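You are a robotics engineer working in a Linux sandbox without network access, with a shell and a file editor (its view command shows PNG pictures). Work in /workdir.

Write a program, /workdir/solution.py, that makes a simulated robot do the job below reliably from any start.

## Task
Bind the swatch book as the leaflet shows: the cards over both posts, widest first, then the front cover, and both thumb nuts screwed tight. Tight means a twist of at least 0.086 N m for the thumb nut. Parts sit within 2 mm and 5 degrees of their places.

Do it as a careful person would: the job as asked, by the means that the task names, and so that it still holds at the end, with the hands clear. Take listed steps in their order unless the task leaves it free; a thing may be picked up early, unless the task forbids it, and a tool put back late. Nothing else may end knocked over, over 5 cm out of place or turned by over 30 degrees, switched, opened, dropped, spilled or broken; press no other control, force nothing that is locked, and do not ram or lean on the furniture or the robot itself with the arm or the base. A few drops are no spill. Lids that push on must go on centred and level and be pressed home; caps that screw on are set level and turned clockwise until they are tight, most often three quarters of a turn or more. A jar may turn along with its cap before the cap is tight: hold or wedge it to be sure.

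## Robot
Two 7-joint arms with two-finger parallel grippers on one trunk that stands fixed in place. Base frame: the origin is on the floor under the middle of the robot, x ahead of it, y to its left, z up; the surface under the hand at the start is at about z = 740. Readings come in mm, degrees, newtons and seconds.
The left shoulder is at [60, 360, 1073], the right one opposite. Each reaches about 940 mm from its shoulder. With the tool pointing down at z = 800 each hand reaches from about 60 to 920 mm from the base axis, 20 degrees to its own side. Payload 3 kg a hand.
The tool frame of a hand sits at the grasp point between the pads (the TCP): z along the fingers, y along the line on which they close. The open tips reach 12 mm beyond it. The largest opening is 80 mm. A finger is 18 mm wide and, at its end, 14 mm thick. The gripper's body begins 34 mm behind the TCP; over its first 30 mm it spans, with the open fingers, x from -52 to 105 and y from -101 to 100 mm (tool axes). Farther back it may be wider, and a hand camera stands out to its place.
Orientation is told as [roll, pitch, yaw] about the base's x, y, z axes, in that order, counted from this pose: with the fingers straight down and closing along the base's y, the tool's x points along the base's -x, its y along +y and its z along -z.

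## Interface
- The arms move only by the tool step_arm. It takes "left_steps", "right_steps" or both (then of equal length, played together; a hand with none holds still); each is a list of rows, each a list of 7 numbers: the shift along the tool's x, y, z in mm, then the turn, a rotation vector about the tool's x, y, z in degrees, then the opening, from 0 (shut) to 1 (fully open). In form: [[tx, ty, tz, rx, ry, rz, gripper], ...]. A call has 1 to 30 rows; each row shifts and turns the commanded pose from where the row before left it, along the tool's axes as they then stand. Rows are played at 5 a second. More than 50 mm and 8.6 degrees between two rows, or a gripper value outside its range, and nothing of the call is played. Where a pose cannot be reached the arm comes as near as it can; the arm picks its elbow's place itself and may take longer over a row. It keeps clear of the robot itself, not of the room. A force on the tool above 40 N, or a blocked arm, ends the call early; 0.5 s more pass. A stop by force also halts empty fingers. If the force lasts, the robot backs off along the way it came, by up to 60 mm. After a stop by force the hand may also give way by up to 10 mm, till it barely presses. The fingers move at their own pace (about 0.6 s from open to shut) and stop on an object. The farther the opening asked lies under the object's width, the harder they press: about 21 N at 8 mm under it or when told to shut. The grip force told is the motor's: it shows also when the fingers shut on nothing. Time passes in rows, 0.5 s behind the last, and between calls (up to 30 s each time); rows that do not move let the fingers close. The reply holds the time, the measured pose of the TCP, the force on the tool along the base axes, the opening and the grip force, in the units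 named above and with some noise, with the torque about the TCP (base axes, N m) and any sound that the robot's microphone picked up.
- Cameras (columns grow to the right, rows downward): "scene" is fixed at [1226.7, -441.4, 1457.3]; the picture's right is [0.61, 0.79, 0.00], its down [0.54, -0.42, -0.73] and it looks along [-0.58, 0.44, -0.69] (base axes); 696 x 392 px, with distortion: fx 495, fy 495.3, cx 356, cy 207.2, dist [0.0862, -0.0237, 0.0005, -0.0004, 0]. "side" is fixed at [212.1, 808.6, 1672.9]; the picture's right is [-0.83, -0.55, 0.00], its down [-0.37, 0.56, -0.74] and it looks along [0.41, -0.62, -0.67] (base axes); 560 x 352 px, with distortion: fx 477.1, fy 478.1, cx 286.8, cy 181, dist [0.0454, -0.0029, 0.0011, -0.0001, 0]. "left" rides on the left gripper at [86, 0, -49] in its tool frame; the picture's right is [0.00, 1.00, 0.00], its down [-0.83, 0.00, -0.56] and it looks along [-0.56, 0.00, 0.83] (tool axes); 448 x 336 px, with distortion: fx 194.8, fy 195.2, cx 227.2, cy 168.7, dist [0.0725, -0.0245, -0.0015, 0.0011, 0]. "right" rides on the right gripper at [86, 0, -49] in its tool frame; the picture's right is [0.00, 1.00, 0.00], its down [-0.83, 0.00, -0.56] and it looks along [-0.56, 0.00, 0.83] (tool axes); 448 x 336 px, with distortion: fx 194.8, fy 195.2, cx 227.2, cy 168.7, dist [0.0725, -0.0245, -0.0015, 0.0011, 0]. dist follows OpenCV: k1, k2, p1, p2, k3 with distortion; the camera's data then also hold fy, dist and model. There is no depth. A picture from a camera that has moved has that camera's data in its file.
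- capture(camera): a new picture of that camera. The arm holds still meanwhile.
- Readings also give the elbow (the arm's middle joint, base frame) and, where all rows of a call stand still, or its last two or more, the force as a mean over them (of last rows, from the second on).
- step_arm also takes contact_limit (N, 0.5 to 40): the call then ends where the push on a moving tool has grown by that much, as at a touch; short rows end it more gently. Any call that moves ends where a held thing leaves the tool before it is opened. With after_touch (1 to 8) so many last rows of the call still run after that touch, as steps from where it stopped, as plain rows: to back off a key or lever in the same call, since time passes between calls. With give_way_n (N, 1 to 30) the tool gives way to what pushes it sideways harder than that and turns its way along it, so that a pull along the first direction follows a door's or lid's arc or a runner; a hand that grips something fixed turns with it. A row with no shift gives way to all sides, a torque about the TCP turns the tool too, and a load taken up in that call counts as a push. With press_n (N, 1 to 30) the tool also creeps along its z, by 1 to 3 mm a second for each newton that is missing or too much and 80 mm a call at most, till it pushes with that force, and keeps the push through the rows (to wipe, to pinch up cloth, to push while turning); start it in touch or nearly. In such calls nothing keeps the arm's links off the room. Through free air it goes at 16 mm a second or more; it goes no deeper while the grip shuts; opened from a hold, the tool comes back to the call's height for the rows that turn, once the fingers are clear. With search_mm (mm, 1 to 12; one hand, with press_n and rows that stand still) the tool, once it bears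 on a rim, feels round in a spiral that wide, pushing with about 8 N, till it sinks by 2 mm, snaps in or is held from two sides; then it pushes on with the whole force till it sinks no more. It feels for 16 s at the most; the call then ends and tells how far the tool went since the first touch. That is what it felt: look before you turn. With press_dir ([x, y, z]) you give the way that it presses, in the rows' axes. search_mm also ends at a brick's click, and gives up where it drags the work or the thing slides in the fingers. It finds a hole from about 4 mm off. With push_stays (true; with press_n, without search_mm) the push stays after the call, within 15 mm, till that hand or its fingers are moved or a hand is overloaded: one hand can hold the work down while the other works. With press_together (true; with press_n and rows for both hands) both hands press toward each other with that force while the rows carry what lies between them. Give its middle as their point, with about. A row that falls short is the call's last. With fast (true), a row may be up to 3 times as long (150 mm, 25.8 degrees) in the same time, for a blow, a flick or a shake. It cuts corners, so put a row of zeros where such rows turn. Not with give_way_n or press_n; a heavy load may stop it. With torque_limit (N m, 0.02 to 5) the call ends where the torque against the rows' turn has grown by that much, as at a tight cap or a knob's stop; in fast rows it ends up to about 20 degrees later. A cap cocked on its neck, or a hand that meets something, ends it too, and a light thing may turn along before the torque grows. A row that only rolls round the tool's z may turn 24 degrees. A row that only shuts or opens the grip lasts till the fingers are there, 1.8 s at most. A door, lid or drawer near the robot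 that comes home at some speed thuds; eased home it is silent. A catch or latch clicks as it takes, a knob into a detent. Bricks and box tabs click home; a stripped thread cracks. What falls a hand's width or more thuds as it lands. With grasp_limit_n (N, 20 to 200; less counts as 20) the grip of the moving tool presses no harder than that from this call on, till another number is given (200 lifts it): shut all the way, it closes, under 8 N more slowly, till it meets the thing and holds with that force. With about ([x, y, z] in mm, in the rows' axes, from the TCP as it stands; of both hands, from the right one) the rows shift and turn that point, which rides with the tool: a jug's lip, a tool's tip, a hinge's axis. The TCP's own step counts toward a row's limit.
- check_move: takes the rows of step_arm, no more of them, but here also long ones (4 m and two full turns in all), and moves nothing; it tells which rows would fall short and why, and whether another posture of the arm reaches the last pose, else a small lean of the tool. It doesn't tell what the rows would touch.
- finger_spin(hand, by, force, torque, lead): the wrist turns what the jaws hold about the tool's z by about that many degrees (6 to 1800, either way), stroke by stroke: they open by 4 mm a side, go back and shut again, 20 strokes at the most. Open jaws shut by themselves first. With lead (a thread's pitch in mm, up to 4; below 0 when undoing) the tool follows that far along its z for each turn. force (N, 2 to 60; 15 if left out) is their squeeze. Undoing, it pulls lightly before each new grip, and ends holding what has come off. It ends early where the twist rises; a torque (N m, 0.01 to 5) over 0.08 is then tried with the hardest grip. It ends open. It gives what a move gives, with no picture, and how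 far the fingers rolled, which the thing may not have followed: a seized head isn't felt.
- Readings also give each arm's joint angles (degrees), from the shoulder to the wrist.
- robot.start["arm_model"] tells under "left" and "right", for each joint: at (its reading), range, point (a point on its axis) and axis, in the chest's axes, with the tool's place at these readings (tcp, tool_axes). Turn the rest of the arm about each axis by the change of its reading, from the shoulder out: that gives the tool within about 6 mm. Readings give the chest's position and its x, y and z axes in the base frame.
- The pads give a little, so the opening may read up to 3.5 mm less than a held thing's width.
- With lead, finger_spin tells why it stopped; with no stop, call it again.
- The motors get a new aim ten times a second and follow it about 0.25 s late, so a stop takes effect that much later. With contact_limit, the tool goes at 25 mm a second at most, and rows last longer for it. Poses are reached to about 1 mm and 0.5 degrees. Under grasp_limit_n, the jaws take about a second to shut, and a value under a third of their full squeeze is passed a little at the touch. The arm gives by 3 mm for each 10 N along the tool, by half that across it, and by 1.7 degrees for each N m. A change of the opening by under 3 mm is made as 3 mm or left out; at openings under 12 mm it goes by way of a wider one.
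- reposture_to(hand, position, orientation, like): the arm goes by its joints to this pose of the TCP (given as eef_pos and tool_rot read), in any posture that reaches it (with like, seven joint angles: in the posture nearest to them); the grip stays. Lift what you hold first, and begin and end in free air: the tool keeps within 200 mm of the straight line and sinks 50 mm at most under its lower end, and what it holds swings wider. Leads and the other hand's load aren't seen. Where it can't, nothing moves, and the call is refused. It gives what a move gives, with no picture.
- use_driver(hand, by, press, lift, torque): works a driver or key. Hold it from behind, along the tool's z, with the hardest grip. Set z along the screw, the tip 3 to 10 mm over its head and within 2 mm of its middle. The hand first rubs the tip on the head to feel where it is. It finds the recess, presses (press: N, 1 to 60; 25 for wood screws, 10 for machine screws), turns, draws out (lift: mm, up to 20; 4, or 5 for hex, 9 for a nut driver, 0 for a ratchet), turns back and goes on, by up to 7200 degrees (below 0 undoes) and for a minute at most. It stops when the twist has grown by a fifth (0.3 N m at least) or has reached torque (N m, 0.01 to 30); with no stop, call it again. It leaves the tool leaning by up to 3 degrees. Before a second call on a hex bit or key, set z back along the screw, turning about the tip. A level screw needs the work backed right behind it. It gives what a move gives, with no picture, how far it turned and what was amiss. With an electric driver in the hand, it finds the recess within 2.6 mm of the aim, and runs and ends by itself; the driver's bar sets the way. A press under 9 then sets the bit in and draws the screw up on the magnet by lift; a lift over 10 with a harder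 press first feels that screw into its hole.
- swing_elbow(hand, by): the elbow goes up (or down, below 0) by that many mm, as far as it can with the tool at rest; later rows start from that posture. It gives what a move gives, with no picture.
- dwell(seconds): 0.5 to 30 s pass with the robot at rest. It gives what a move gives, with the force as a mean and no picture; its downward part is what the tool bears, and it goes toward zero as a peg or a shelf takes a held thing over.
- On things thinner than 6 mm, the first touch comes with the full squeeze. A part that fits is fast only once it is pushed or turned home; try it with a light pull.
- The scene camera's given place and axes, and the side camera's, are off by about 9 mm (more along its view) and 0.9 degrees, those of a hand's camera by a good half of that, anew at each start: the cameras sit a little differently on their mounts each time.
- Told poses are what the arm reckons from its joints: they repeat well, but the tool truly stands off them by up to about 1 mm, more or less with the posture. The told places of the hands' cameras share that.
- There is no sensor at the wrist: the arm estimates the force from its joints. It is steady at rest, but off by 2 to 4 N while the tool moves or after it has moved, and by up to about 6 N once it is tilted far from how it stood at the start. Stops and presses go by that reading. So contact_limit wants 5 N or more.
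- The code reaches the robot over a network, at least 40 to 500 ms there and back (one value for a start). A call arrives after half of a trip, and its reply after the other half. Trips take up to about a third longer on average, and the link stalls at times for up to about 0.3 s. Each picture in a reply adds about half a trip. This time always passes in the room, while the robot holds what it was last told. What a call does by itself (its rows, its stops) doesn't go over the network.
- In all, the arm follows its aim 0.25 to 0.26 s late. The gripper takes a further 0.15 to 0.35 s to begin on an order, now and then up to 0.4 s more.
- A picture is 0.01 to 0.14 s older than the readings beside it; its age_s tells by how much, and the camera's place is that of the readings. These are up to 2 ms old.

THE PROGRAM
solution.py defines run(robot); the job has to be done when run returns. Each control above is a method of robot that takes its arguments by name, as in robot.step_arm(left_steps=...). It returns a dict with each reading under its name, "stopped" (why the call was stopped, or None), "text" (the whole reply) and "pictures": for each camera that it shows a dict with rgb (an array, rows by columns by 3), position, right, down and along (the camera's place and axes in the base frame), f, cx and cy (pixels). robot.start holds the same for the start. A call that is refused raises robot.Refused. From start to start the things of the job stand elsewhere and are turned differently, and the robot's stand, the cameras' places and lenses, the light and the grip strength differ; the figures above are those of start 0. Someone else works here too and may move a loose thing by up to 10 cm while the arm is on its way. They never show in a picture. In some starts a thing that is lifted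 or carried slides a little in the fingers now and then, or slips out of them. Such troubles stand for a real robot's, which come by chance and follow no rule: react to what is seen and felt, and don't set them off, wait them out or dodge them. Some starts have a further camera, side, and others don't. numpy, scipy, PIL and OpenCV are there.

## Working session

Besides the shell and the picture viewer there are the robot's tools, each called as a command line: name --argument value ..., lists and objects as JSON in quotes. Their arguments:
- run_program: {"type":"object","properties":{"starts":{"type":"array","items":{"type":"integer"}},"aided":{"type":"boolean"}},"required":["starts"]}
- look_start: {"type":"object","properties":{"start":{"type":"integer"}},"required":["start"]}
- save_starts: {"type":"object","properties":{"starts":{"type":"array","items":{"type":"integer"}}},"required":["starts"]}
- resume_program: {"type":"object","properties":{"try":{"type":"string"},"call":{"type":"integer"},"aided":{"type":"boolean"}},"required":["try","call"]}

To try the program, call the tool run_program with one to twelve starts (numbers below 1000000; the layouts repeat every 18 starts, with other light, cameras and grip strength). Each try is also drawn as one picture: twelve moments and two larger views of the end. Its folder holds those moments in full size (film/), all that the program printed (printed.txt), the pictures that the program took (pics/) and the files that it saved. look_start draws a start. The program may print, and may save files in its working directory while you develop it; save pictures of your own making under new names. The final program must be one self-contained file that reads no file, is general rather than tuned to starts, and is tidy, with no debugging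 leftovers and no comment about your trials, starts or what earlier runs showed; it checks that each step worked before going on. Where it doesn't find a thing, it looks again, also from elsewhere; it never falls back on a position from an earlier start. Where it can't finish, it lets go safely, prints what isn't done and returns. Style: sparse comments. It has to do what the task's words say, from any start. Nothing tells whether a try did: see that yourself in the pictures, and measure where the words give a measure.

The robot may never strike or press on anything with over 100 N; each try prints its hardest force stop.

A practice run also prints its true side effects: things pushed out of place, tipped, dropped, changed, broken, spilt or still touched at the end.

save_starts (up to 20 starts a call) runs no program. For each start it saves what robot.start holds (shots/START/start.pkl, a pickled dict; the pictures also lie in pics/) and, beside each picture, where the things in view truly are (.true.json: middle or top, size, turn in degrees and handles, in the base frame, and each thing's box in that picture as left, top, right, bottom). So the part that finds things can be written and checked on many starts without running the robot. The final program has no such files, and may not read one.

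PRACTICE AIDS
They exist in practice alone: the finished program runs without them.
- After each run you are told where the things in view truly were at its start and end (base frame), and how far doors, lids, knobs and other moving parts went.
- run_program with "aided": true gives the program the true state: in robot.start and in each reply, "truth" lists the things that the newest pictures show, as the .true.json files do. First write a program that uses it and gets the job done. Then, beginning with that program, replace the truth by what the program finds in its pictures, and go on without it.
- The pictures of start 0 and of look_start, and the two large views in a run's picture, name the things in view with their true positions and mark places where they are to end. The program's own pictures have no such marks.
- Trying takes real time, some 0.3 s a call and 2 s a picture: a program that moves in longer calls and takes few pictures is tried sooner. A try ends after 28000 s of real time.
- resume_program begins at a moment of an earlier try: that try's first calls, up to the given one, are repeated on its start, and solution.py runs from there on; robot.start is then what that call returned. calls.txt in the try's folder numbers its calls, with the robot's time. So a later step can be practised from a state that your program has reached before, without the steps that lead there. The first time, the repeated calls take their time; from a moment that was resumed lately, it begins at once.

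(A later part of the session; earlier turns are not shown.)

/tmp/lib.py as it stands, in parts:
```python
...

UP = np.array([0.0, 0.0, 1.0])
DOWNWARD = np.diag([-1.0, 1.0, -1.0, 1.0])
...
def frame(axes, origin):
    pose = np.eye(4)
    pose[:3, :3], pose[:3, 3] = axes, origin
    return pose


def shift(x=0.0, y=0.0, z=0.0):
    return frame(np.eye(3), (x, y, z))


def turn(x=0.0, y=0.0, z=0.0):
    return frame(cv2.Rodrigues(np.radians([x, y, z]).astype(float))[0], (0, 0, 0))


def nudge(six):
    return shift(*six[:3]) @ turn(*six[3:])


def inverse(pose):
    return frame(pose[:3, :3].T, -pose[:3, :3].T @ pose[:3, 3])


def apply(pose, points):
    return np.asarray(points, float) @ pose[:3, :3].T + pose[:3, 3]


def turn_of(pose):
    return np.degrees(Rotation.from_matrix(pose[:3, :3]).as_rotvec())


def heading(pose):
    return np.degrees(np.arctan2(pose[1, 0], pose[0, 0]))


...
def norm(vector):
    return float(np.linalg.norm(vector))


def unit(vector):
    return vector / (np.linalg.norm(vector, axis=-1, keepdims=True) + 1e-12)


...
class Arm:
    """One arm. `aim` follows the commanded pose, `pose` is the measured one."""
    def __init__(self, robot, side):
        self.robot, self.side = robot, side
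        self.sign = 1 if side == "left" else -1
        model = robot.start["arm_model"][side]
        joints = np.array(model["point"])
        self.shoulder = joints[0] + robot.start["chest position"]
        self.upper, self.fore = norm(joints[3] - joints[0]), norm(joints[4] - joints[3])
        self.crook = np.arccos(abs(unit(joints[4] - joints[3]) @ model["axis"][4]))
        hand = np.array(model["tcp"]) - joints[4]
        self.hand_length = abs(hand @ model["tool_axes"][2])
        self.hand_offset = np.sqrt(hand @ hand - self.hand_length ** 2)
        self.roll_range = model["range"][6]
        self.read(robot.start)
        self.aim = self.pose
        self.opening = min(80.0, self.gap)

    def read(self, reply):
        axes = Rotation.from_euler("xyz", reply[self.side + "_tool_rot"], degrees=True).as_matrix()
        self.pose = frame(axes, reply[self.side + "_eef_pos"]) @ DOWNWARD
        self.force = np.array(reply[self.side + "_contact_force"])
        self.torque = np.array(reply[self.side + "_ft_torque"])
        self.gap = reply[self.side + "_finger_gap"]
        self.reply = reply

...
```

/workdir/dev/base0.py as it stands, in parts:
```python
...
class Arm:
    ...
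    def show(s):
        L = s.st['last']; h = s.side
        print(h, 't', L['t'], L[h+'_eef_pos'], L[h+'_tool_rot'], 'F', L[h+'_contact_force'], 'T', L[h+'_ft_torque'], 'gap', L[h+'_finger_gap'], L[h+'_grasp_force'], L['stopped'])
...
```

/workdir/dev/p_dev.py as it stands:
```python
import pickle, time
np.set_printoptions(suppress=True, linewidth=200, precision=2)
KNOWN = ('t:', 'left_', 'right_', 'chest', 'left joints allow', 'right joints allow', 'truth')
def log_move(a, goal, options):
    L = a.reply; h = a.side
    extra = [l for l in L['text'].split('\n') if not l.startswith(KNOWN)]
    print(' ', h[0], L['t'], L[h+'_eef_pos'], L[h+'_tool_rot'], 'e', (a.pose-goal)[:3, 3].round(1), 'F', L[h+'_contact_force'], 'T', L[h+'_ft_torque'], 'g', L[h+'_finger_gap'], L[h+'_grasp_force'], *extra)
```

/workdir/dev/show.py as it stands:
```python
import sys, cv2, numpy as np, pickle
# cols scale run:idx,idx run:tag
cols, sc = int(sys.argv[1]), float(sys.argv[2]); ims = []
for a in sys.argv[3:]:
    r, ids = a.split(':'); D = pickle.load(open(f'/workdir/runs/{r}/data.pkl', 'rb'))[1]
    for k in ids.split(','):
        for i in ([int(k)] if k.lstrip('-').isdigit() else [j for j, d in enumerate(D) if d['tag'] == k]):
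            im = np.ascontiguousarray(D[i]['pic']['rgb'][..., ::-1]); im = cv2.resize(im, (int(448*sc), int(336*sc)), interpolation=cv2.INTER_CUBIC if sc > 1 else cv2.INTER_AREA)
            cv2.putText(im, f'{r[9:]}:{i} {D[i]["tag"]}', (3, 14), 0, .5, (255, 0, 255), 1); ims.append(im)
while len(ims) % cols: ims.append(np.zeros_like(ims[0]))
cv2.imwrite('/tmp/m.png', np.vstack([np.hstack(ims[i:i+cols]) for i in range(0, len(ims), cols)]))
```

View /tmp/m.png

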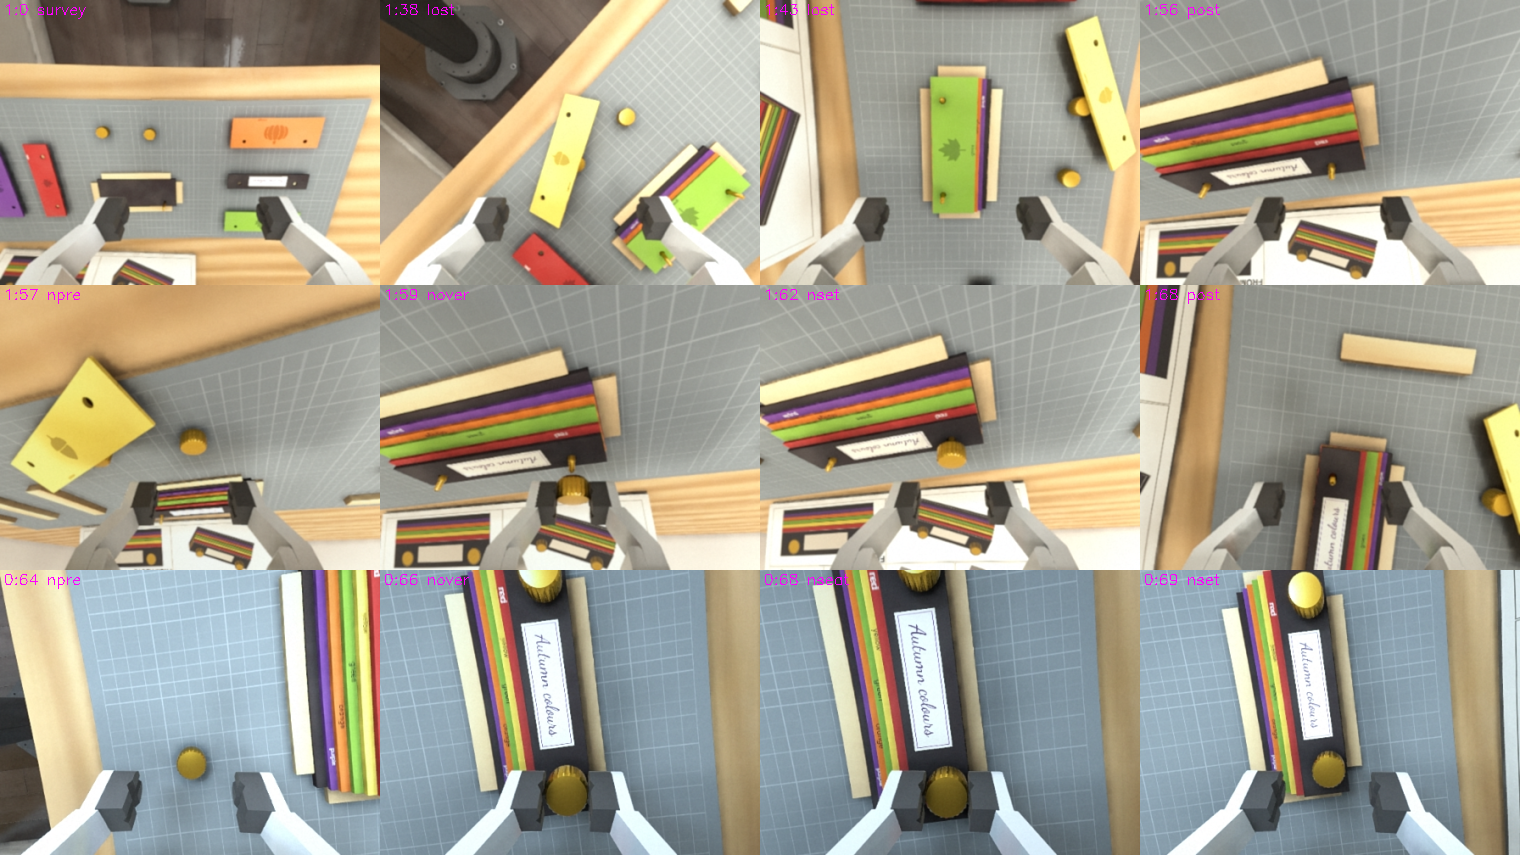

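```bash
cd /workdir
cat > dev/p_vis.py <<'E'

# ---------------------------------------------------------------- pictures

FINGER = [(x, y, z) for x in (-10, 10) for y, z in ((0, 12), (14, 12), (0, -6), (27, -30), (27, -42), (2, -42))]


class View:
    """A picture of a hand camera, with the tool pose that it was taken at."""

    def __init__(self, arm, picture):
        self.arm, self.lens = arm, picture
        self.tool, self.gap = arm.pose, arm.gap
        self.rgb = picture["rgb"].astype(np.float32)

    @property
    def camera(self):
        return self.tool @ self.arm.mount

    def project(self, points, camera=None):
        local = apply(inverse(self.camera if camera is None else camera), points)
        depth = np.maximum(local[..., 2], 1.0)
        x, y = local[..., 0] / depth, local[..., 1] / depth
        k1, k2, p1, p2, k3 = self.lens.get("dist", np.zeros(5))
        r2 = np.minimum(x * x + y * y, 2.6)
        gain = 1 + r2 * (k1 + r2 * (k2 + r2 * k3))
        u = x * gain + 2 * p1 * x * y + p2 * (r2 + 2 * x * x)
        v = y * gain + 2 * p2 * x * y + p1 * (r2 + 2 * y * y)
        return np.stack([self.lens["f"] * u + self.lens["cx"],
                         self.lens.get("fy", self.lens["f"]) * v + self.lens["cy"]], -1)

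    def colours(self, pixels):
        """Colours at the pixels, balanced so that the mat is grey."""
        grid = np.clip(pixels, -9, 9999).astype(np.float32).reshape(len(pixels), -1, 2)
        found = cv2.remap(self.rgb, grid, None, cv2.INTER_CUBIC, borderMode=cv2.BORDER_REPLICATE)
        return np.clip(found, 0, 255).reshape(*pixels.shape[:-1], 3) * self.arm.balance

    def colours_at(self, points):
        pixels = self.project(points)
        return self.colours(pixels)[self.sees(pixels)]

    def sees(self, pixels):
        """Which pixels lie in the picture and clear of the gripper."""
        rows, columns = self.rgb.shape[:2]
        free = np.zeros((rows, columns), np.uint8)
        palm = self.project(apply(self.tool, [12, 0, -32]))[1]
        free[4:int(min(rows, palm)) - 4, 4:-4] = 1
        for side in (-1, 1):
            finger = apply(self.tool, (np.array(FINGER) + [0, self.gap / 2, 0]) * [1, side, 1])
            hull = cv2.convexHull(np.round(self.project(finger)).astype(np.int32))
            cv2.fillConvexPoly(free, hull, 0)
            cv2.polylines(free, [hull], True, 0, 3)
        u, v = np.moveaxis(np.round(np.clip(pixels, 0, [columns - 1, rows - 1])).astype(int), -1, 0)
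        return free[v, u] > 0

    def edges(self, points, normals, reach, likeness):
        """The outline near each model point: its pixel, whether it is in sight, and whether it was found."""
        start = self.project(points)
        steps = np.arange(-reach - 2.5, reach + 2.6, 0.5)
        line = start[:, None] + normals[:, None] * steps[:, None]
        sideways = normals[:, None, ::-1] * [1, -1]
        profile = sum(self.colours(line + k * sideways) for k in (-1, 0, 1)) / 3
        slope = 2 * np.linalg.norm(ndimage.gaussian_filter1d(profile, 1.3, axis=1, order=1), axis=2)
        like = likeness(profile)
        before, here, after = slope[:, 3:-5], slope[:, 4:-4], slope[:, 5:-3]
        score = np.sqrt(here) * like[:, :-8] * (1 - 0.7 * like[:, 8:]) * (here >= before) * (here > after) * (here > 6)
        best = np.arange(len(points)), score.argmax(1)
        fine = 0.25 * (before - after)[best] / np.minimum((before - 2 * here + after)[best], -1e-6)
        found = start + normals * (steps[4:-4][best[1]] + np.clip(fine, -0.5, 0.5))[:, None]
        in_sight = self.sees(start)
        return found, in_sight, in_sight & self.sees(found) & (score[best] > 0.8)

    def from_above(self, height, centre, half, scale):
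        """The picture laid onto a level plane; returns it with the mask of what is seen and its first corner."""
        corner = np.array(centre[:2]) - half
        x, y = np.meshgrid(*(low + np.arange(0, 2 * half, scale) for low in corner))
        pixels = self.project(np.stack([x, y, np.full_like(x, height)], -1))
        return cv2.GaussianBlur(self.colours(pixels), (0, 0), 0.8), self.sees(pixels), corner


def tint(colours):
    logs = np.log(np.asarray(colours) + 20)
    return logs - logs.mean(-1, keepdims=True)


def like_colour(colour):
    spread = 0.12 + 0.3 * norm(tint(colour))
    shading = 0.4 + norm(tint(colour))

    def likeness(colours):
        hue = np.linalg.norm(tint(colours) - tint(colour), axis=-1) / spread
        light = np.log((colours.mean(-1) + 20) / (colour.mean() + 20)) / shading
        return 1 / (1 + (hue ** 2 + light ** 2) ** 2)
    return likeness


def yellowness(colours):
    return tint(colours) @ [0.5, 0.5, -1.0]


def like_brass(colours):
    yellow = yellowness(colours)
    redness = tint(colours) @ [1.0, -1.0, 0.0] / np.maximum(yellow, 0.1)
    return np.clip((yellow - 0.25) / 0.4, 0, 1) * np.clip((0.45 - abs(redness - 0.33)) / 0.15, 0, 1)


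def patches(view, height, centre, half, scale, masks_of):
    """Yields the middle, length, width, direction and fullness of the box round each patch of each mask."""
    flat, seen, corner = view.from_above(height, centre, half, scale)
    for mask in masks_of(flat):
        mask = cv2.morphologyEx((mask & seen).astype(np.uint8), cv2.MORPH_OPEN, np.ones((3, 3)))
        for contour in cv2.findContours(mask, cv2.RETR_LIST, cv2.CHAIN_APPROX_SIMPLE)[0]:
            middle, (a, b), angle = cv2.minAreaRect(contour)
            if a * b * scale ** 2 > 150 and cv2.contourArea(contour, True) < 0:
                yield (corner + scale * np.array(middle), scale * (max(a, b) + 0.5), scale * (min(a, b) + 0.5),
                       angle + 90 * (b > a), cv2.contourArea(cv2.convexHull(contour)) / (a * b))


def solve(residuals, count):
    return least_squares(residuals, np.zeros(count), max_nfev=12, ftol=1e-4).x


def softened(misses, scale):
    return np.sign(misses) * scale * np.sqrt(np.log1p((misses / scale) ** 2))


def fit_outline(views, outline, likeness, doubt, reaches):
    """Fits a model to its outline in the views.

    outline(view, values) gives the points as a function of the values, and their outward normals in the picture.
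    doubt is how far each value may be from zero. Returns the values and the share of the outline that agrees.
    """
    values, doubt = np.zeros(len(doubt)), np.array(doubt, float)
    for reach in reaches:
        seen, in_sight = [], 0
        for view in views:
            points, normals = outline(view, values)
            found, visible, good = view.edges(points(values), normals, reach, likeness)
            seen.append((view, points, found[good], normals[good], good))
            in_sight += max(visible.sum(), 0.4 * len(visible))

        def misses(trial):
            return np.concatenate([((view.project(points(trial)[good]) - found) * normals).sum(1)
                                   for view, points, found, normals, good in seen])
        values = values + solve(lambda step: np.r_[softened(misses(values + step), reach / 4), (values + step) / doubt],
                                len(doubt))
    return values, (abs(misses(values)) < 0.9).sum() / in_sight


# ---------------------------------------------------------------- cards

RIM = np.array([(u, s, 0, s) for s in (-1, 1) for u in np.linspace(-0.96, 0.96, 30)]
               + [(s, u, s, 0) for s in (-1, 1) for u in np.linspace(-0.85, 0.85, 14)])
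FACE = np.array([(s * u, v, 0) for s in (-1, 1) for u in (0.56, 0.62, 0.8, 0.88) for v in (-0.6, -0.3, 0, 0.3, 0.6)])


class Card:
    """A card or cover. Its pose is the middle of its top face, x along it and y toward the holes."""

    def __init__(self, pose, width, colour):
        self.pose, self.width, self.colour = pose, width, colour
        self.measured = False


def holes(pose, width, height=0.0):
    return apply(pose, [(end * HOLE_X, width / 2 - HOLE_INSET, height) for end in (-1, 1)])


def face_colour(view, pose, width):
    colours = view.colours_at(apply(pose, FACE * [LENGTH / 2, width / 2, 0]))
    return np.median(colours, 0) if len(colours) else np.full(3, 255.0)


def card_rim(view, pose, width, thickness):
    """The outline in the card's frame, as a function of the width, and its normals in the picture."""
    outward = np.c_[RIM[:, 2:], np.zeros(len(RIM))]
    top = np.c_[RIM[:, :2] * [LENGTH / 2, width / 2], np.zeros(len(RIM))]
    side_shows = ((apply(inverse(pose), view.camera[:3, 3]) - top) * outward).sum(1) > 0
    along = view.project(apply(pose, top + np.cross(UP, outward))) - view.project(apply(pose, top))
    return (lambda wide: np.c_[RIM[:, :2] * [LENGTH / 2, wide / 2], -thickness * side_shows],
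            unit(along[:, ::-1] * [-1, 1]))


def fit_card(view, pose, width, doubt, reaches=(12, 7, 3, 1.5)):
    """Refines a card's pose and width; doubt is for x, y, z, the three turns and the width."""
    def outline(view, values):
        rim, normals = card_rim(view, pose @ nudge(values[:6]), width + values[6], THICKNESS)
        return lambda trial: apply(pose @ nudge(trial[:6]), rim(width + trial[6])), normals
    values, share = fit_outline([view], outline, like_colour(face_colour(view, pose, width)), doubt, reaches)
    return pose @ nudge(values[:6]), width + values[6], share


def with_holes_ahead(view, pose, width, height=0.0):
    """The pose or its half turn, whichever has its holes where the face is interrupted."""
    ring = np.array([(np.cos(a), np.sin(a), 0) for a in np.arange(0, 6.2, 0.52)])

    def contrast(trial):
        total = 0.0
        for hole in holes(trial, width, height):
            inner, outer = (view.colours_at(hole + radius * ring @ trial[:3, :3].T) for radius in (1.5, 7.0))
            if len(inner) and len(outer):
                total += np.linalg.norm(inner - np.median(outer, 0), axis=1).mean()
        return total
    return max((pose, pose @ turn(z=180)), key=contrast)


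def dark_masks(flat):
    return (flat.max(-1) < level for level in (30, 40, 52, 66, 82, 100, 120, 145))


def card_masks(flat):
    tints = tint(flat)
    for angle in np.radians(np.arange(0, 360, 45)):
        strength = tints @ unit(np.cos(angle - np.radians([0, 120, 240])))
        yield from (strength > level for level in (0.12, 0.22, 0.34, 0.48, 0.65))
    yield from dark_masks(flat)


def spot_cards(view, height, centre, half):
    """Card-shaped patches of one colour, the best first."""
    boxes = [box for box in patches(view, height, centre, half, 2.0, card_masks)
             if abs(box[1] - LENGTH) < 24 and 24 < box[2] < 74 and box[4] > 0.8]
    tried, cards = [], []
    for middle, _, width, angle, _ in sorted(boxes, key=lambda box: abs(box[1] - LENGTH)):
        if any(norm(middle - other) < 5 for other in tried):
            continue
        tried.append(middle)
        pose, width, share = fit_card(view, shift(*middle, height) @ turn(z=angle), width,
                                      (10, 10, 1.5, 1.5, 1, 10, 10), (4, 2.5, 1.5))
        colour = face_colour(view, pose, width)
        if share > 0.55 and 27 < width < 63:
            cards.append((share, Card(with_holes_ahead(view, pose, width), width, colour)))
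    return [card for _, card in sorted(cards, key=lambda entry: -entry[0])]


def spot_back_cover(view, height):
    """The dark back cover between the pale strips of its cradle: its pose and the mat's colour, or None."""
    def band(pose, beyond):
        rim = RIM[:, :2] * [LENGTH / 2, BACK_WIDTH / 2] * np.where(RIM[:, 2:] == 0, 0.75, 1) + beyond * RIM[:, 2:]
        return view.colours_at(apply(pose, np.c_[rim, np.zeros(len(rim))]))
    ahead = view.camera[:3, 3] + 300 * view.camera[:3, 2]
    boxes = [box for box in patches(view, height, ahead, 420, 2.0, dark_masks)
             if abs(box[1] - LENGTH) < 20 and abs(box[2] - BACK_WIDTH) < 13 and box[4] > 0.85]
    for middle, _, _, angle, _ in sorted(boxes, key=lambda box: abs(box[1] - LENGTH) + abs(box[2] - BACK_WIDTH)):
        pose = shift(*middle, height) @ turn(z=angle)
        face, strips, mat = (band(pose, beyond) for beyond in (-12, 6, 28))
        if min(len(face), len(strips), len(mat)) > 0.6 * len(RIM):
            face, strips, mat = (np.median(colours, 0) for colours in (face, strips, mat))
            if face.max() < 0.8 * mat.max() and strips[0] > 1.1 * mat[0] and yellowness(strips) > yellowness(mat) + 0.05:
                return pose
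    return None


def calibrate(arm, views, book):
    """Fits the camera's place on the hand and the back cover's pose to the views; returns the pose and the share that agrees."""
    doubt = np.array([6, 6, 6, 0.7, 0.7, 0.7])
    along_strips = (abs(RIM[:, :2]) < [0.85, 0.75]).any(1)
    rim = np.c_[RIM[:, :2] * [LENGTH / 2, BACK_WIDTH / 2] + CRADLE_PLAY * RIM[:, 2:], np.zeros(len(RIM))]
    level = book[2, 3]
    for reach in (14, 7, 3, 1.5):
        seen, in_sight = [], 0
        for view in views:
            normals = card_rim(view, book, BACK_WIDTH, 0)[1]
            found, visible, good = view.edges(apply(book, rim), normals, reach if view is views[-1] else min(reach, 3),
                                              like_colour(face_colour(view, book, BACK_WIDTH)))
            good &= along_strips
            seen.append((view, rim[good], found[good], normals[good]))
            in_sight += (visible & along_strips).sum()

        def moved(step):
            return arm.mount @ nudge(step[:6]), book @ shift(*step[6:9]) @ turn(z=step[9])

        def misses(mount, pose):
            return np.concatenate([((view.project(apply(pose, points), view.tool @ mount) - found) * normals).sum(1)
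                                   for view, points, found, normals in seen])

        def residuals(step):
            mount, pose = moved(step)
            off = inverse(arm.told_mount) @ mount
            return np.r_[softened(misses(mount, pose), reach / 4), np.r_[off[:3, 3], turn_of(off)] / doubt,
                         (pose[2, 3] - level) / 4]
        arm.mount, book = moved(solve(residuals, 10))
    return book, (abs(misses(arm.mount, book)) < 0.9).sum() / max(in_sight, 1)


# ---------------------------------------------------------------- nuts and posts

def fit_brass(views, top, radius, height, doubt, reaches=(8, 4, 2), axes=np.eye(3)):
    """Refines the middle of the top of an upright brass cylinder."""
    circle = np.array([(radius * np.cos(a), radius * np.sin(a), 0) for a in np.radians(np.arange(0, 360, 7.5))])
    body = np.vstack([circle, circle - height * UP]) @ axes.T

    def outline(view, values):
        pixels = view.project(top + values + body)
        hull = cv2.convexHull(pixels.astype(np.float32), returnPoints=False)[:, 0]
        loop = np.r_[hull, hull[0]]
        sides = np.diff(pixels[loop], axis=0)
        run = np.r_[0, np.cumsum(np.linalg.norm(sides, axis=1))]
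        marks = (np.arange(48) + 0.5) / 48 * run[-1]
        rim = np.stack([np.interp(marks, run, column) for column in body[loop].T], 1)
        return lambda trial: top + trial + rim, unit(sides[np.searchsorted(run, marks) - 1, ::-1] * [1, -1])
    values, share = fit_outline(views, outline, like_brass, doubt, reaches)
    return top + values, share


def spot_nuts(view, height, centre, half):
    """Tops of the nuts in sight, the best first."""
    def masks(flat):
        yellow = yellowness(flat) * (like_brass(flat) > 0)
        return (yellow > level for level in (0.3, 0.45, 0.6, 0.8, 1.0))
    tried, nuts = [], []
    for middle, length, width, _, _ in patches(view, height - NUT_HEIGHT / 2, centre, half, 1.5, masks):
        if not (13 < width < 30 and 16 < length < 46) or any(norm(middle - other) < 3 for other in tried):
            continue
        tried.append(middle)
        top, share = fit_brass([view], np.r_[middle, height], NUT_RADIUS, NUT_HEIGHT, (8, 8, 0.3), (4, 2.5, 1.5))
        if share > 0.5:
            nuts.append((share, top))
    return [top for _, top in sorted(nuts, key=lambda entry: -entry[0])]

E
python3 - <<'E'
import re
p='/workdir/dev/p_core.py'; s=open(p).read()
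s=s.replace('''UP = np.array''','''WIDTHS = (58, 53, 48, 43, 38, 32)  # five cards and the front cover; all sizes in mm
LENGTH, THICKNESS = 150.0, 3.0
HOLE_X, HOLE_INSET = 52.5, 11.0
BACK_WIDTH, BACK_THICKNESS, CRADLE_PLAY = 64.0, 4.0, 0.2
POST_HEIGHT, POST_RADIUS = 26.0, 2.0
NUT_RADIUS, NUT_HEIGHT = 9.9, 12.0
THREAD_LENGTH, PITCH = 4.2, 0.7
TABLE, MAT_THICKNESS, RISER_HEIGHT = 740.0, 6.0, 8.0

UP = np.array''',1)
s=s.replace('''        self.opening = min(80.0, self.gap)
''','''        self.opening = min(80.0, self.gap)
        lens = robot.start["pictures"][side]
        axes = Rotation.from_matrix(np.c_[lens["right"], lens["down"], lens["along"]]).as_matrix()
        self.mount = self.told_mount = inverse(self.pose) @ frame(axes, lens["position"])
        self.balance = np.ones(3, np.float32)
        self.book = None
''')
open(p,'w').write(s)
E
cat > dev/t_vis.py <<'E'
import sys; sys.path.insert(0,'/tmp')
from lib import *
W={'purple':58,'orange':53,'green':48,'yellow':43,'red':38,'front':32}
def load(run):
    st,D=pickle.load(open(f'/workdir/runs/{run}/data.pkl','rb'))
    class R: start=st
    arms={s:Arm(R,s) for s in('left','right')}
    for d in D:
        a=arms[d['side']]; a.pose=d['pose']; a.gap=d['gap']; d['view']=View(a,d['pic'])
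    return st,D,arms
def cal(st,D,arms,verbose=True):
    bc=np.array([t for t in st['truth'] if t['name']=='back cover'][0]['centre'])-[0,0,11]
    found=[spot_back_cover(d['view'],750) for d in D if d['tag']=='survey']
    if verbose: print('spot',[None if f is None else (f[:3,3]-bc).round(0) for f in found])
    for a in arms.values():
        book=([f for f in found if f is not None]+[shift(*bc)@shift(5,-6)@turn(z=92)])[0]; V=[]
        cs=[d for d in D if d['tag']=='calib' and d['side']==a.side]
        for d in [cs[1],cs[0]]+cs[2:]:
            V.append(d['view']); book,sh=calibrate(a,V,book)
        a.book=with_holes_ahead(V[2],book,64,15)
        mat=np.median(np.vstack([v.colours_at(apply(book,np.c_[RIM[:,:2]*[105,62],np.zeros(len(RIM))])) for v in V]),0); a.balance=(mat.mean()/mat).astype(np.float32)
        off=inverse(a.told_mount)@a.mount
        if verbose: print(' ',a.side,(book[:3,3]-bc).round(1),round(heading(a.book),2),round(sh,2),off[:3,3].round(1),turn_of(off).round(1),mat.round())
if __name__=='__main__':
    for s in (0,1,2,5,6,9):
        t=time.time(); st,D,arms=load(f'010_start{s}'); cal(st,D,arms); print(time.time()-t)
        pickle.dump({k:(a.mount,a.balance,a.book) for k,a in arms.items()},open(f'/tmp/cal{s}.pkl','wb'))
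E
cat dev/p_core.py dev/p_move.py dev/p_vis.py dev/p_dev.py > /tmp/lib.py; python3 dev/t_vis.py
```

```text
spot [array([-4., -4.,  0.]), array([1., 9., 0.])]
  left [ 0.2 -0.2 -0.8] -90.15 0.98 [0.9 1.4 6.1] [-0.4 -0.   0. ] [124. 140. 148.]
  right [-0.  -0.4 -0.3] -90.52 0.96 [ 3.2  6.  20.6] [-0.1 -0.2 -0.2] [157. 180. 195.]
1.0116140842437744
spot [array([-2., -2.,  0.]), array([ -9., -15.,   0.])]
  left [0.7 0.5 1.5] -90.39 0.98 [-0.1  1.8 -4.6] [0.1 0.7 0.5] [154. 156. 149.]
  right [-0.4 -1.9 -0.3] -90.69 0.98 [-0.4  1.1 -6.1] [-0.9 -0.   0.2] [181. 178. 169.]
0.9314773082733154
spot [None, array([ 1., -2.,  0.])]
  left [-0.2  0.2  0.4] -90.32 0.98 [ 0.9 -3.2 -0.5] [0.  0.3 0.4] [138. 140. 139.]
  right [-0.3 -1.  -0.4] -90.59 0.98 [-0.3 -4.8 -2. ] [-0.3 -0.1  0.4] [155. 159. 158.]
0.7460179328918457
spot [array([2., 7., 0.]), array([ -2., -16.,   0.])]
  left [ 9.   7.1 -6.9] -90.18 0.62 [ 1.5 -1.3  8. ] [-0.2  0.  -0.2] [136. 138. 137.]
  right [ 0.4 -0.8 -1.8] -90.34 0.98 [ 3.9 -1.5 -3.1] [-0.4  0.7  0.3] [151. 144. 143.]
0.9838895797729492
spot [array([-6.,  6.,  0.]), array([-2., -2.,  0.])]
  left [ 0.2  0.5 -1. ] -90.31 0.98 [-0.7 -0.1 -4.2] [-0.4 -0.2 -0.1] [141. 141. 135.]
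  right [ 0.4  0.1 -0.3] -89.92 0.98 [ 0.8 -3.8  8.2] [-1.   0.5  0.4] [152. 149. 142.]
0.8844695091247559
spot [array([-13.,  -1.,   0.]), None]
  left [-0.3  0.3  0.2] -90.36 0.98 [3.2 7.8 1. ] [-0.3 -0.   0.1] [163. 163. 157.]
  right [-19.3 -12.9  10.8] 90.31 0.34 [ 4.2 -5.7  7.7] [ 0.2  0.1 -0.1] [172. 168. 163.]
1.0726158618927002
```

```bash
cd /workdir; ls; ls dev runs; cat dev/p_core.py dev/p_move.py
```

```text
dev
pics
runs
shots
solution.py
start0
dev:
base0.py
crop.py
mont.py
p_core.py
p_dev.py
p_move.py
p_plan.py
p_truthrun.py
p_vis.py
show.py
t_vis.py
vis0.py

runs:
002_start0
003_start7
004_start3
005_start3
006_start3
007_start3
008_start3
009_start3
010_start0
010_start1
010_start2
010_start5
010_start6
010_start9
"""Binds a swatch book: cards over two posts, widest first, then the front cover and two thumb nuts."""
import itertools

import cv2
import numpy as np
from scipy import ndimage
from scipy.optimize import least_squares
from scipy.spatial.transform import Rotation

WIDTHS = (58, 53, 48, 43, 38, 32)  # five cards and the front cover; all sizes in mm
LENGTH, THICKNESS = 150.0, 3.0
HOLE_X, HOLE_INSET = 52.5, 11.0
BACK_WIDTH, BACK_THICKNESS, CRADLE_PLAY = 64.0, 4.0, 0.2
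POST_HEIGHT, POST_RADIUS = 26.0, 2.0
NUT_RADIUS, NUT_HEIGHT = 9.9, 12.0
THREAD_LENGTH, PITCH = 4.2, 0.7
TABLE, MAT_THICKNESS, RISER_HEIGHT = 740.0, 6.0, 8.0

UP = np.array([0.0, 0.0, 1.0])
DOWNWARD = np.diag([-1.0, 1.0, -1.0, 1.0])


class Trouble(Exception):
    """A step that could not be done."""


# ---------------------------------------------------------------- geometry

def frame(axes, origin):
    pose = np.eye(4)
    pose[:3, :3], pose[:3, 3] = axes, origin
    return pose


def shift(x=0.0, y=0.0, z=0.0):
    return frame(np.eye(3), (x, y, z))


def turn(x=0.0, y=0.0, z=0.0):
    return frame(cv2.Rodrigues(np.radians([x, y, z]).astype(float))[0], (0, 0, 0))


def nudge(six):
    return shift(*six[:3]) @ turn(*six[3:])


def inverse(pose):
    return frame(pose[:3, :3].T, -pose[:3, :3].T @ pose[:3, 3])


def apply(pose, points):
    return np.asarray(points, float) @ pose[:3, :3].T + pose[:3, 3]


def turn_of(pose):
    return np.degrees(Rotation.from_matrix(pose[:3, :3]).as_rotvec())


def heading(pose):
    return np.degrees(np.arctan2(pose[1, 0], pose[0, 0]))


def tilt(pose):
    return np.degrees(np.arccos(np.clip(pose[2, 2], -1, 1)))


def wrap(angle):
    return (angle + 180) % 360 - 180


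def norm(vector):
    return float(np.linalg.norm(vector))


def unit(vector):
    return vector / (np.linalg.norm(vector, axis=-1, keepdims=True) + 1e-12)


# ---------------------------------------------------------------- arms

class Arm:
    """One arm. `aim` follows the commanded pose, `pose` is the measured one."""

    def __init__(self, robot, side):
        self.robot, self.side = robot, side
        self.sign = 1 if side == "left" else -1
        model = robot.start["arm_model"][side]
        joints = np.array(model["point"])
        self.shoulder = joints[0] + robot.start["chest position"]
        self.upper, self.fore = norm(joints[3] - joints[0]), norm(joints[4] - joints[3])
        self.crook = np.arccos(abs(unit(joints[4] - joints[3]) @ model["axis"][4]))
        hand = np.array(model["tcp"]) - joints[4]
        self.hand_length = abs(hand @ model["tool_axes"][2])
        self.hand_offset = np.sqrt(hand @ hand - self.hand_length ** 2)
        self.roll_range = model["range"][6]
        self.read(robot.start)
        self.aim = self.pose
        self.opening = min(80.0, self.gap)
        lens = robot.start["pictures"][side]
        axes = Rotation.from_matrix(np.c_[lens["right"], lens["down"], lens["along"]]).as_matrix()
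        self.mount = self.told_mount = inverse(self.pose) @ frame(axes, lens["position"])
        self.balance = np.ones(3, np.float32)
        self.book = None

    def read(self, reply):
        axes = Rotation.from_euler("xyz", reply[self.side + "_tool_rot"], degrees=True).as_matrix()
        self.pose = frame(axes, reply[self.side + "_eef_pos"]) @ DOWNWARD
        self.force = np.array(reply[self.side + "_contact_force"])
        self.torque = np.array(reply[self.side + "_ft_torque"])
        self.gap = reply[self.side + "_finger_gap"]
        self.reply = reply

    def posture(self, pose):
        """With the elbow up: the reach to spare (mm), the wrist's bend and its roll (degrees)."""
        along = pose[:3, 2]
        flange = pose[:3, 3] - self.hand_length * along - self.shoulder
        forearm = unit(flange)
        for _ in range(3):
            out = unit(forearm - along * (forearm @ along))
            wrist = flange - self.hand_offset * out
            span = norm(wrist)
            line = wrist / span
            cosine = (span ** 2 + self.fore ** 2 - self.upper ** 2) / (2 * span * self.fore)
            dip = np.arccos(np.clip(cosine, -1, 1)) + self.crook
            forearm = np.cos(dip) * line - np.sin(dip) * unit(UP - line * line[2])
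        roll = self.sign * np.degrees(np.arctan2(-out @ pose[:3, 1], -out @ pose[:3, 0]))
        middle = np.mean(self.roll_range)
        return self.upper + self.fore - span, np.degrees(np.arccos(forearm @ along)), middle + wrap(roll - middle)

    def margin(self, pose):
        spare, bend, roll = self.posture(pose)
        return min(spare, bend - 10, roll - self.roll_range[0], self.roll_range[1] - roll)

    def rows(self, start, end, step, swing):
        spin = turn_of(inverse(start) @ end)
        way = end[:3, 3] - start[:3, 3]
        count = max(1, int(np.ceil(max(norm(way) / step, norm(spin) / swing))))
        return [[*((start @ turn(*spin * i / count))[:3, :3].T @ way / count), *spin / count] for i in range(count)]

    def move(self, *poses, opening=None, step=45.0, swing=8.0, rest=2, **options):
        """Goes through the poses; returns why it stopped early, or None."""
        if opening is not None:
            self.opening = float(np.clip(opening, 0, 80))
        path = [self.aim, *poses]
        rows = [row for a, b in zip(path, poses) for row in self.rows(a, b, step, swing)] + [[0] * 6] * rest
        rows = [[*map(float, row), self.opening / 80] for row in rows]
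        for i in range(0, len(rows), 30):
            self.read(self.robot.step_arm(**{self.side + "_steps": rows[i:i + 30]}, **options))
            stop = self.reply["stopped"] or ("out of reach" if "out of reach" in self.reply["text"] else None)
            log_move(self, path[-1], options)  #DEV
            if stop:
                self.aim = self.pose
                return stop
        self.aim = path[-1]
        return None

    def within_reach(self, pose, spare=12.0):
        """The pose, drawn level toward the shoulder as far as needed."""
        inward = unit((self.shoulder - pose[:3, 3]) * [1, 1, 0])
        for _ in range(8):
            pose = shift(*inward * max(0.0, spare - self.posture(pose)[0])) @ pose
        return pose

    def route(self, goal, height):
        """Up to the height, across with the wrist rolling inside its range, and down to the goal."""
        start, end = (shift(z=max(0.0, height - pose[2, 3])) @ pose for pose in (self.aim, goal))
        rolled = self.sign * (self.posture(end)[2] - self.posture(start)[2])
        yaw = rolled + wrap(heading(end) - heading(start) - rolled)
        lean = turn_of(inverse(turn(z=yaw) @ start) @ end)
        way = end[:3, 3] - start[:3, 3]
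        count = max(1, int(np.ceil(max(norm(way) / 40, (abs(yaw) + norm(lean)) / 7.5))))
        across = [self.within_reach(frame((turn(z=yaw * k) @ start @ turn(*lean * k))[:3, :3], start[:3, 3] + way * k), 6)
                  for k in np.arange(1, count) / count]
        return [start, *across, end, goal]

    def travel(self, goal, height, **options):
        return self.move(*self.route(goal, height), **options)

    def park(self):
        home = shift(480, 400 * self.sign, 960) @ DOWNWARD
        if norm((self.aim - home)[:3, 3]) > 20:
            self.travel(home, 850)
```

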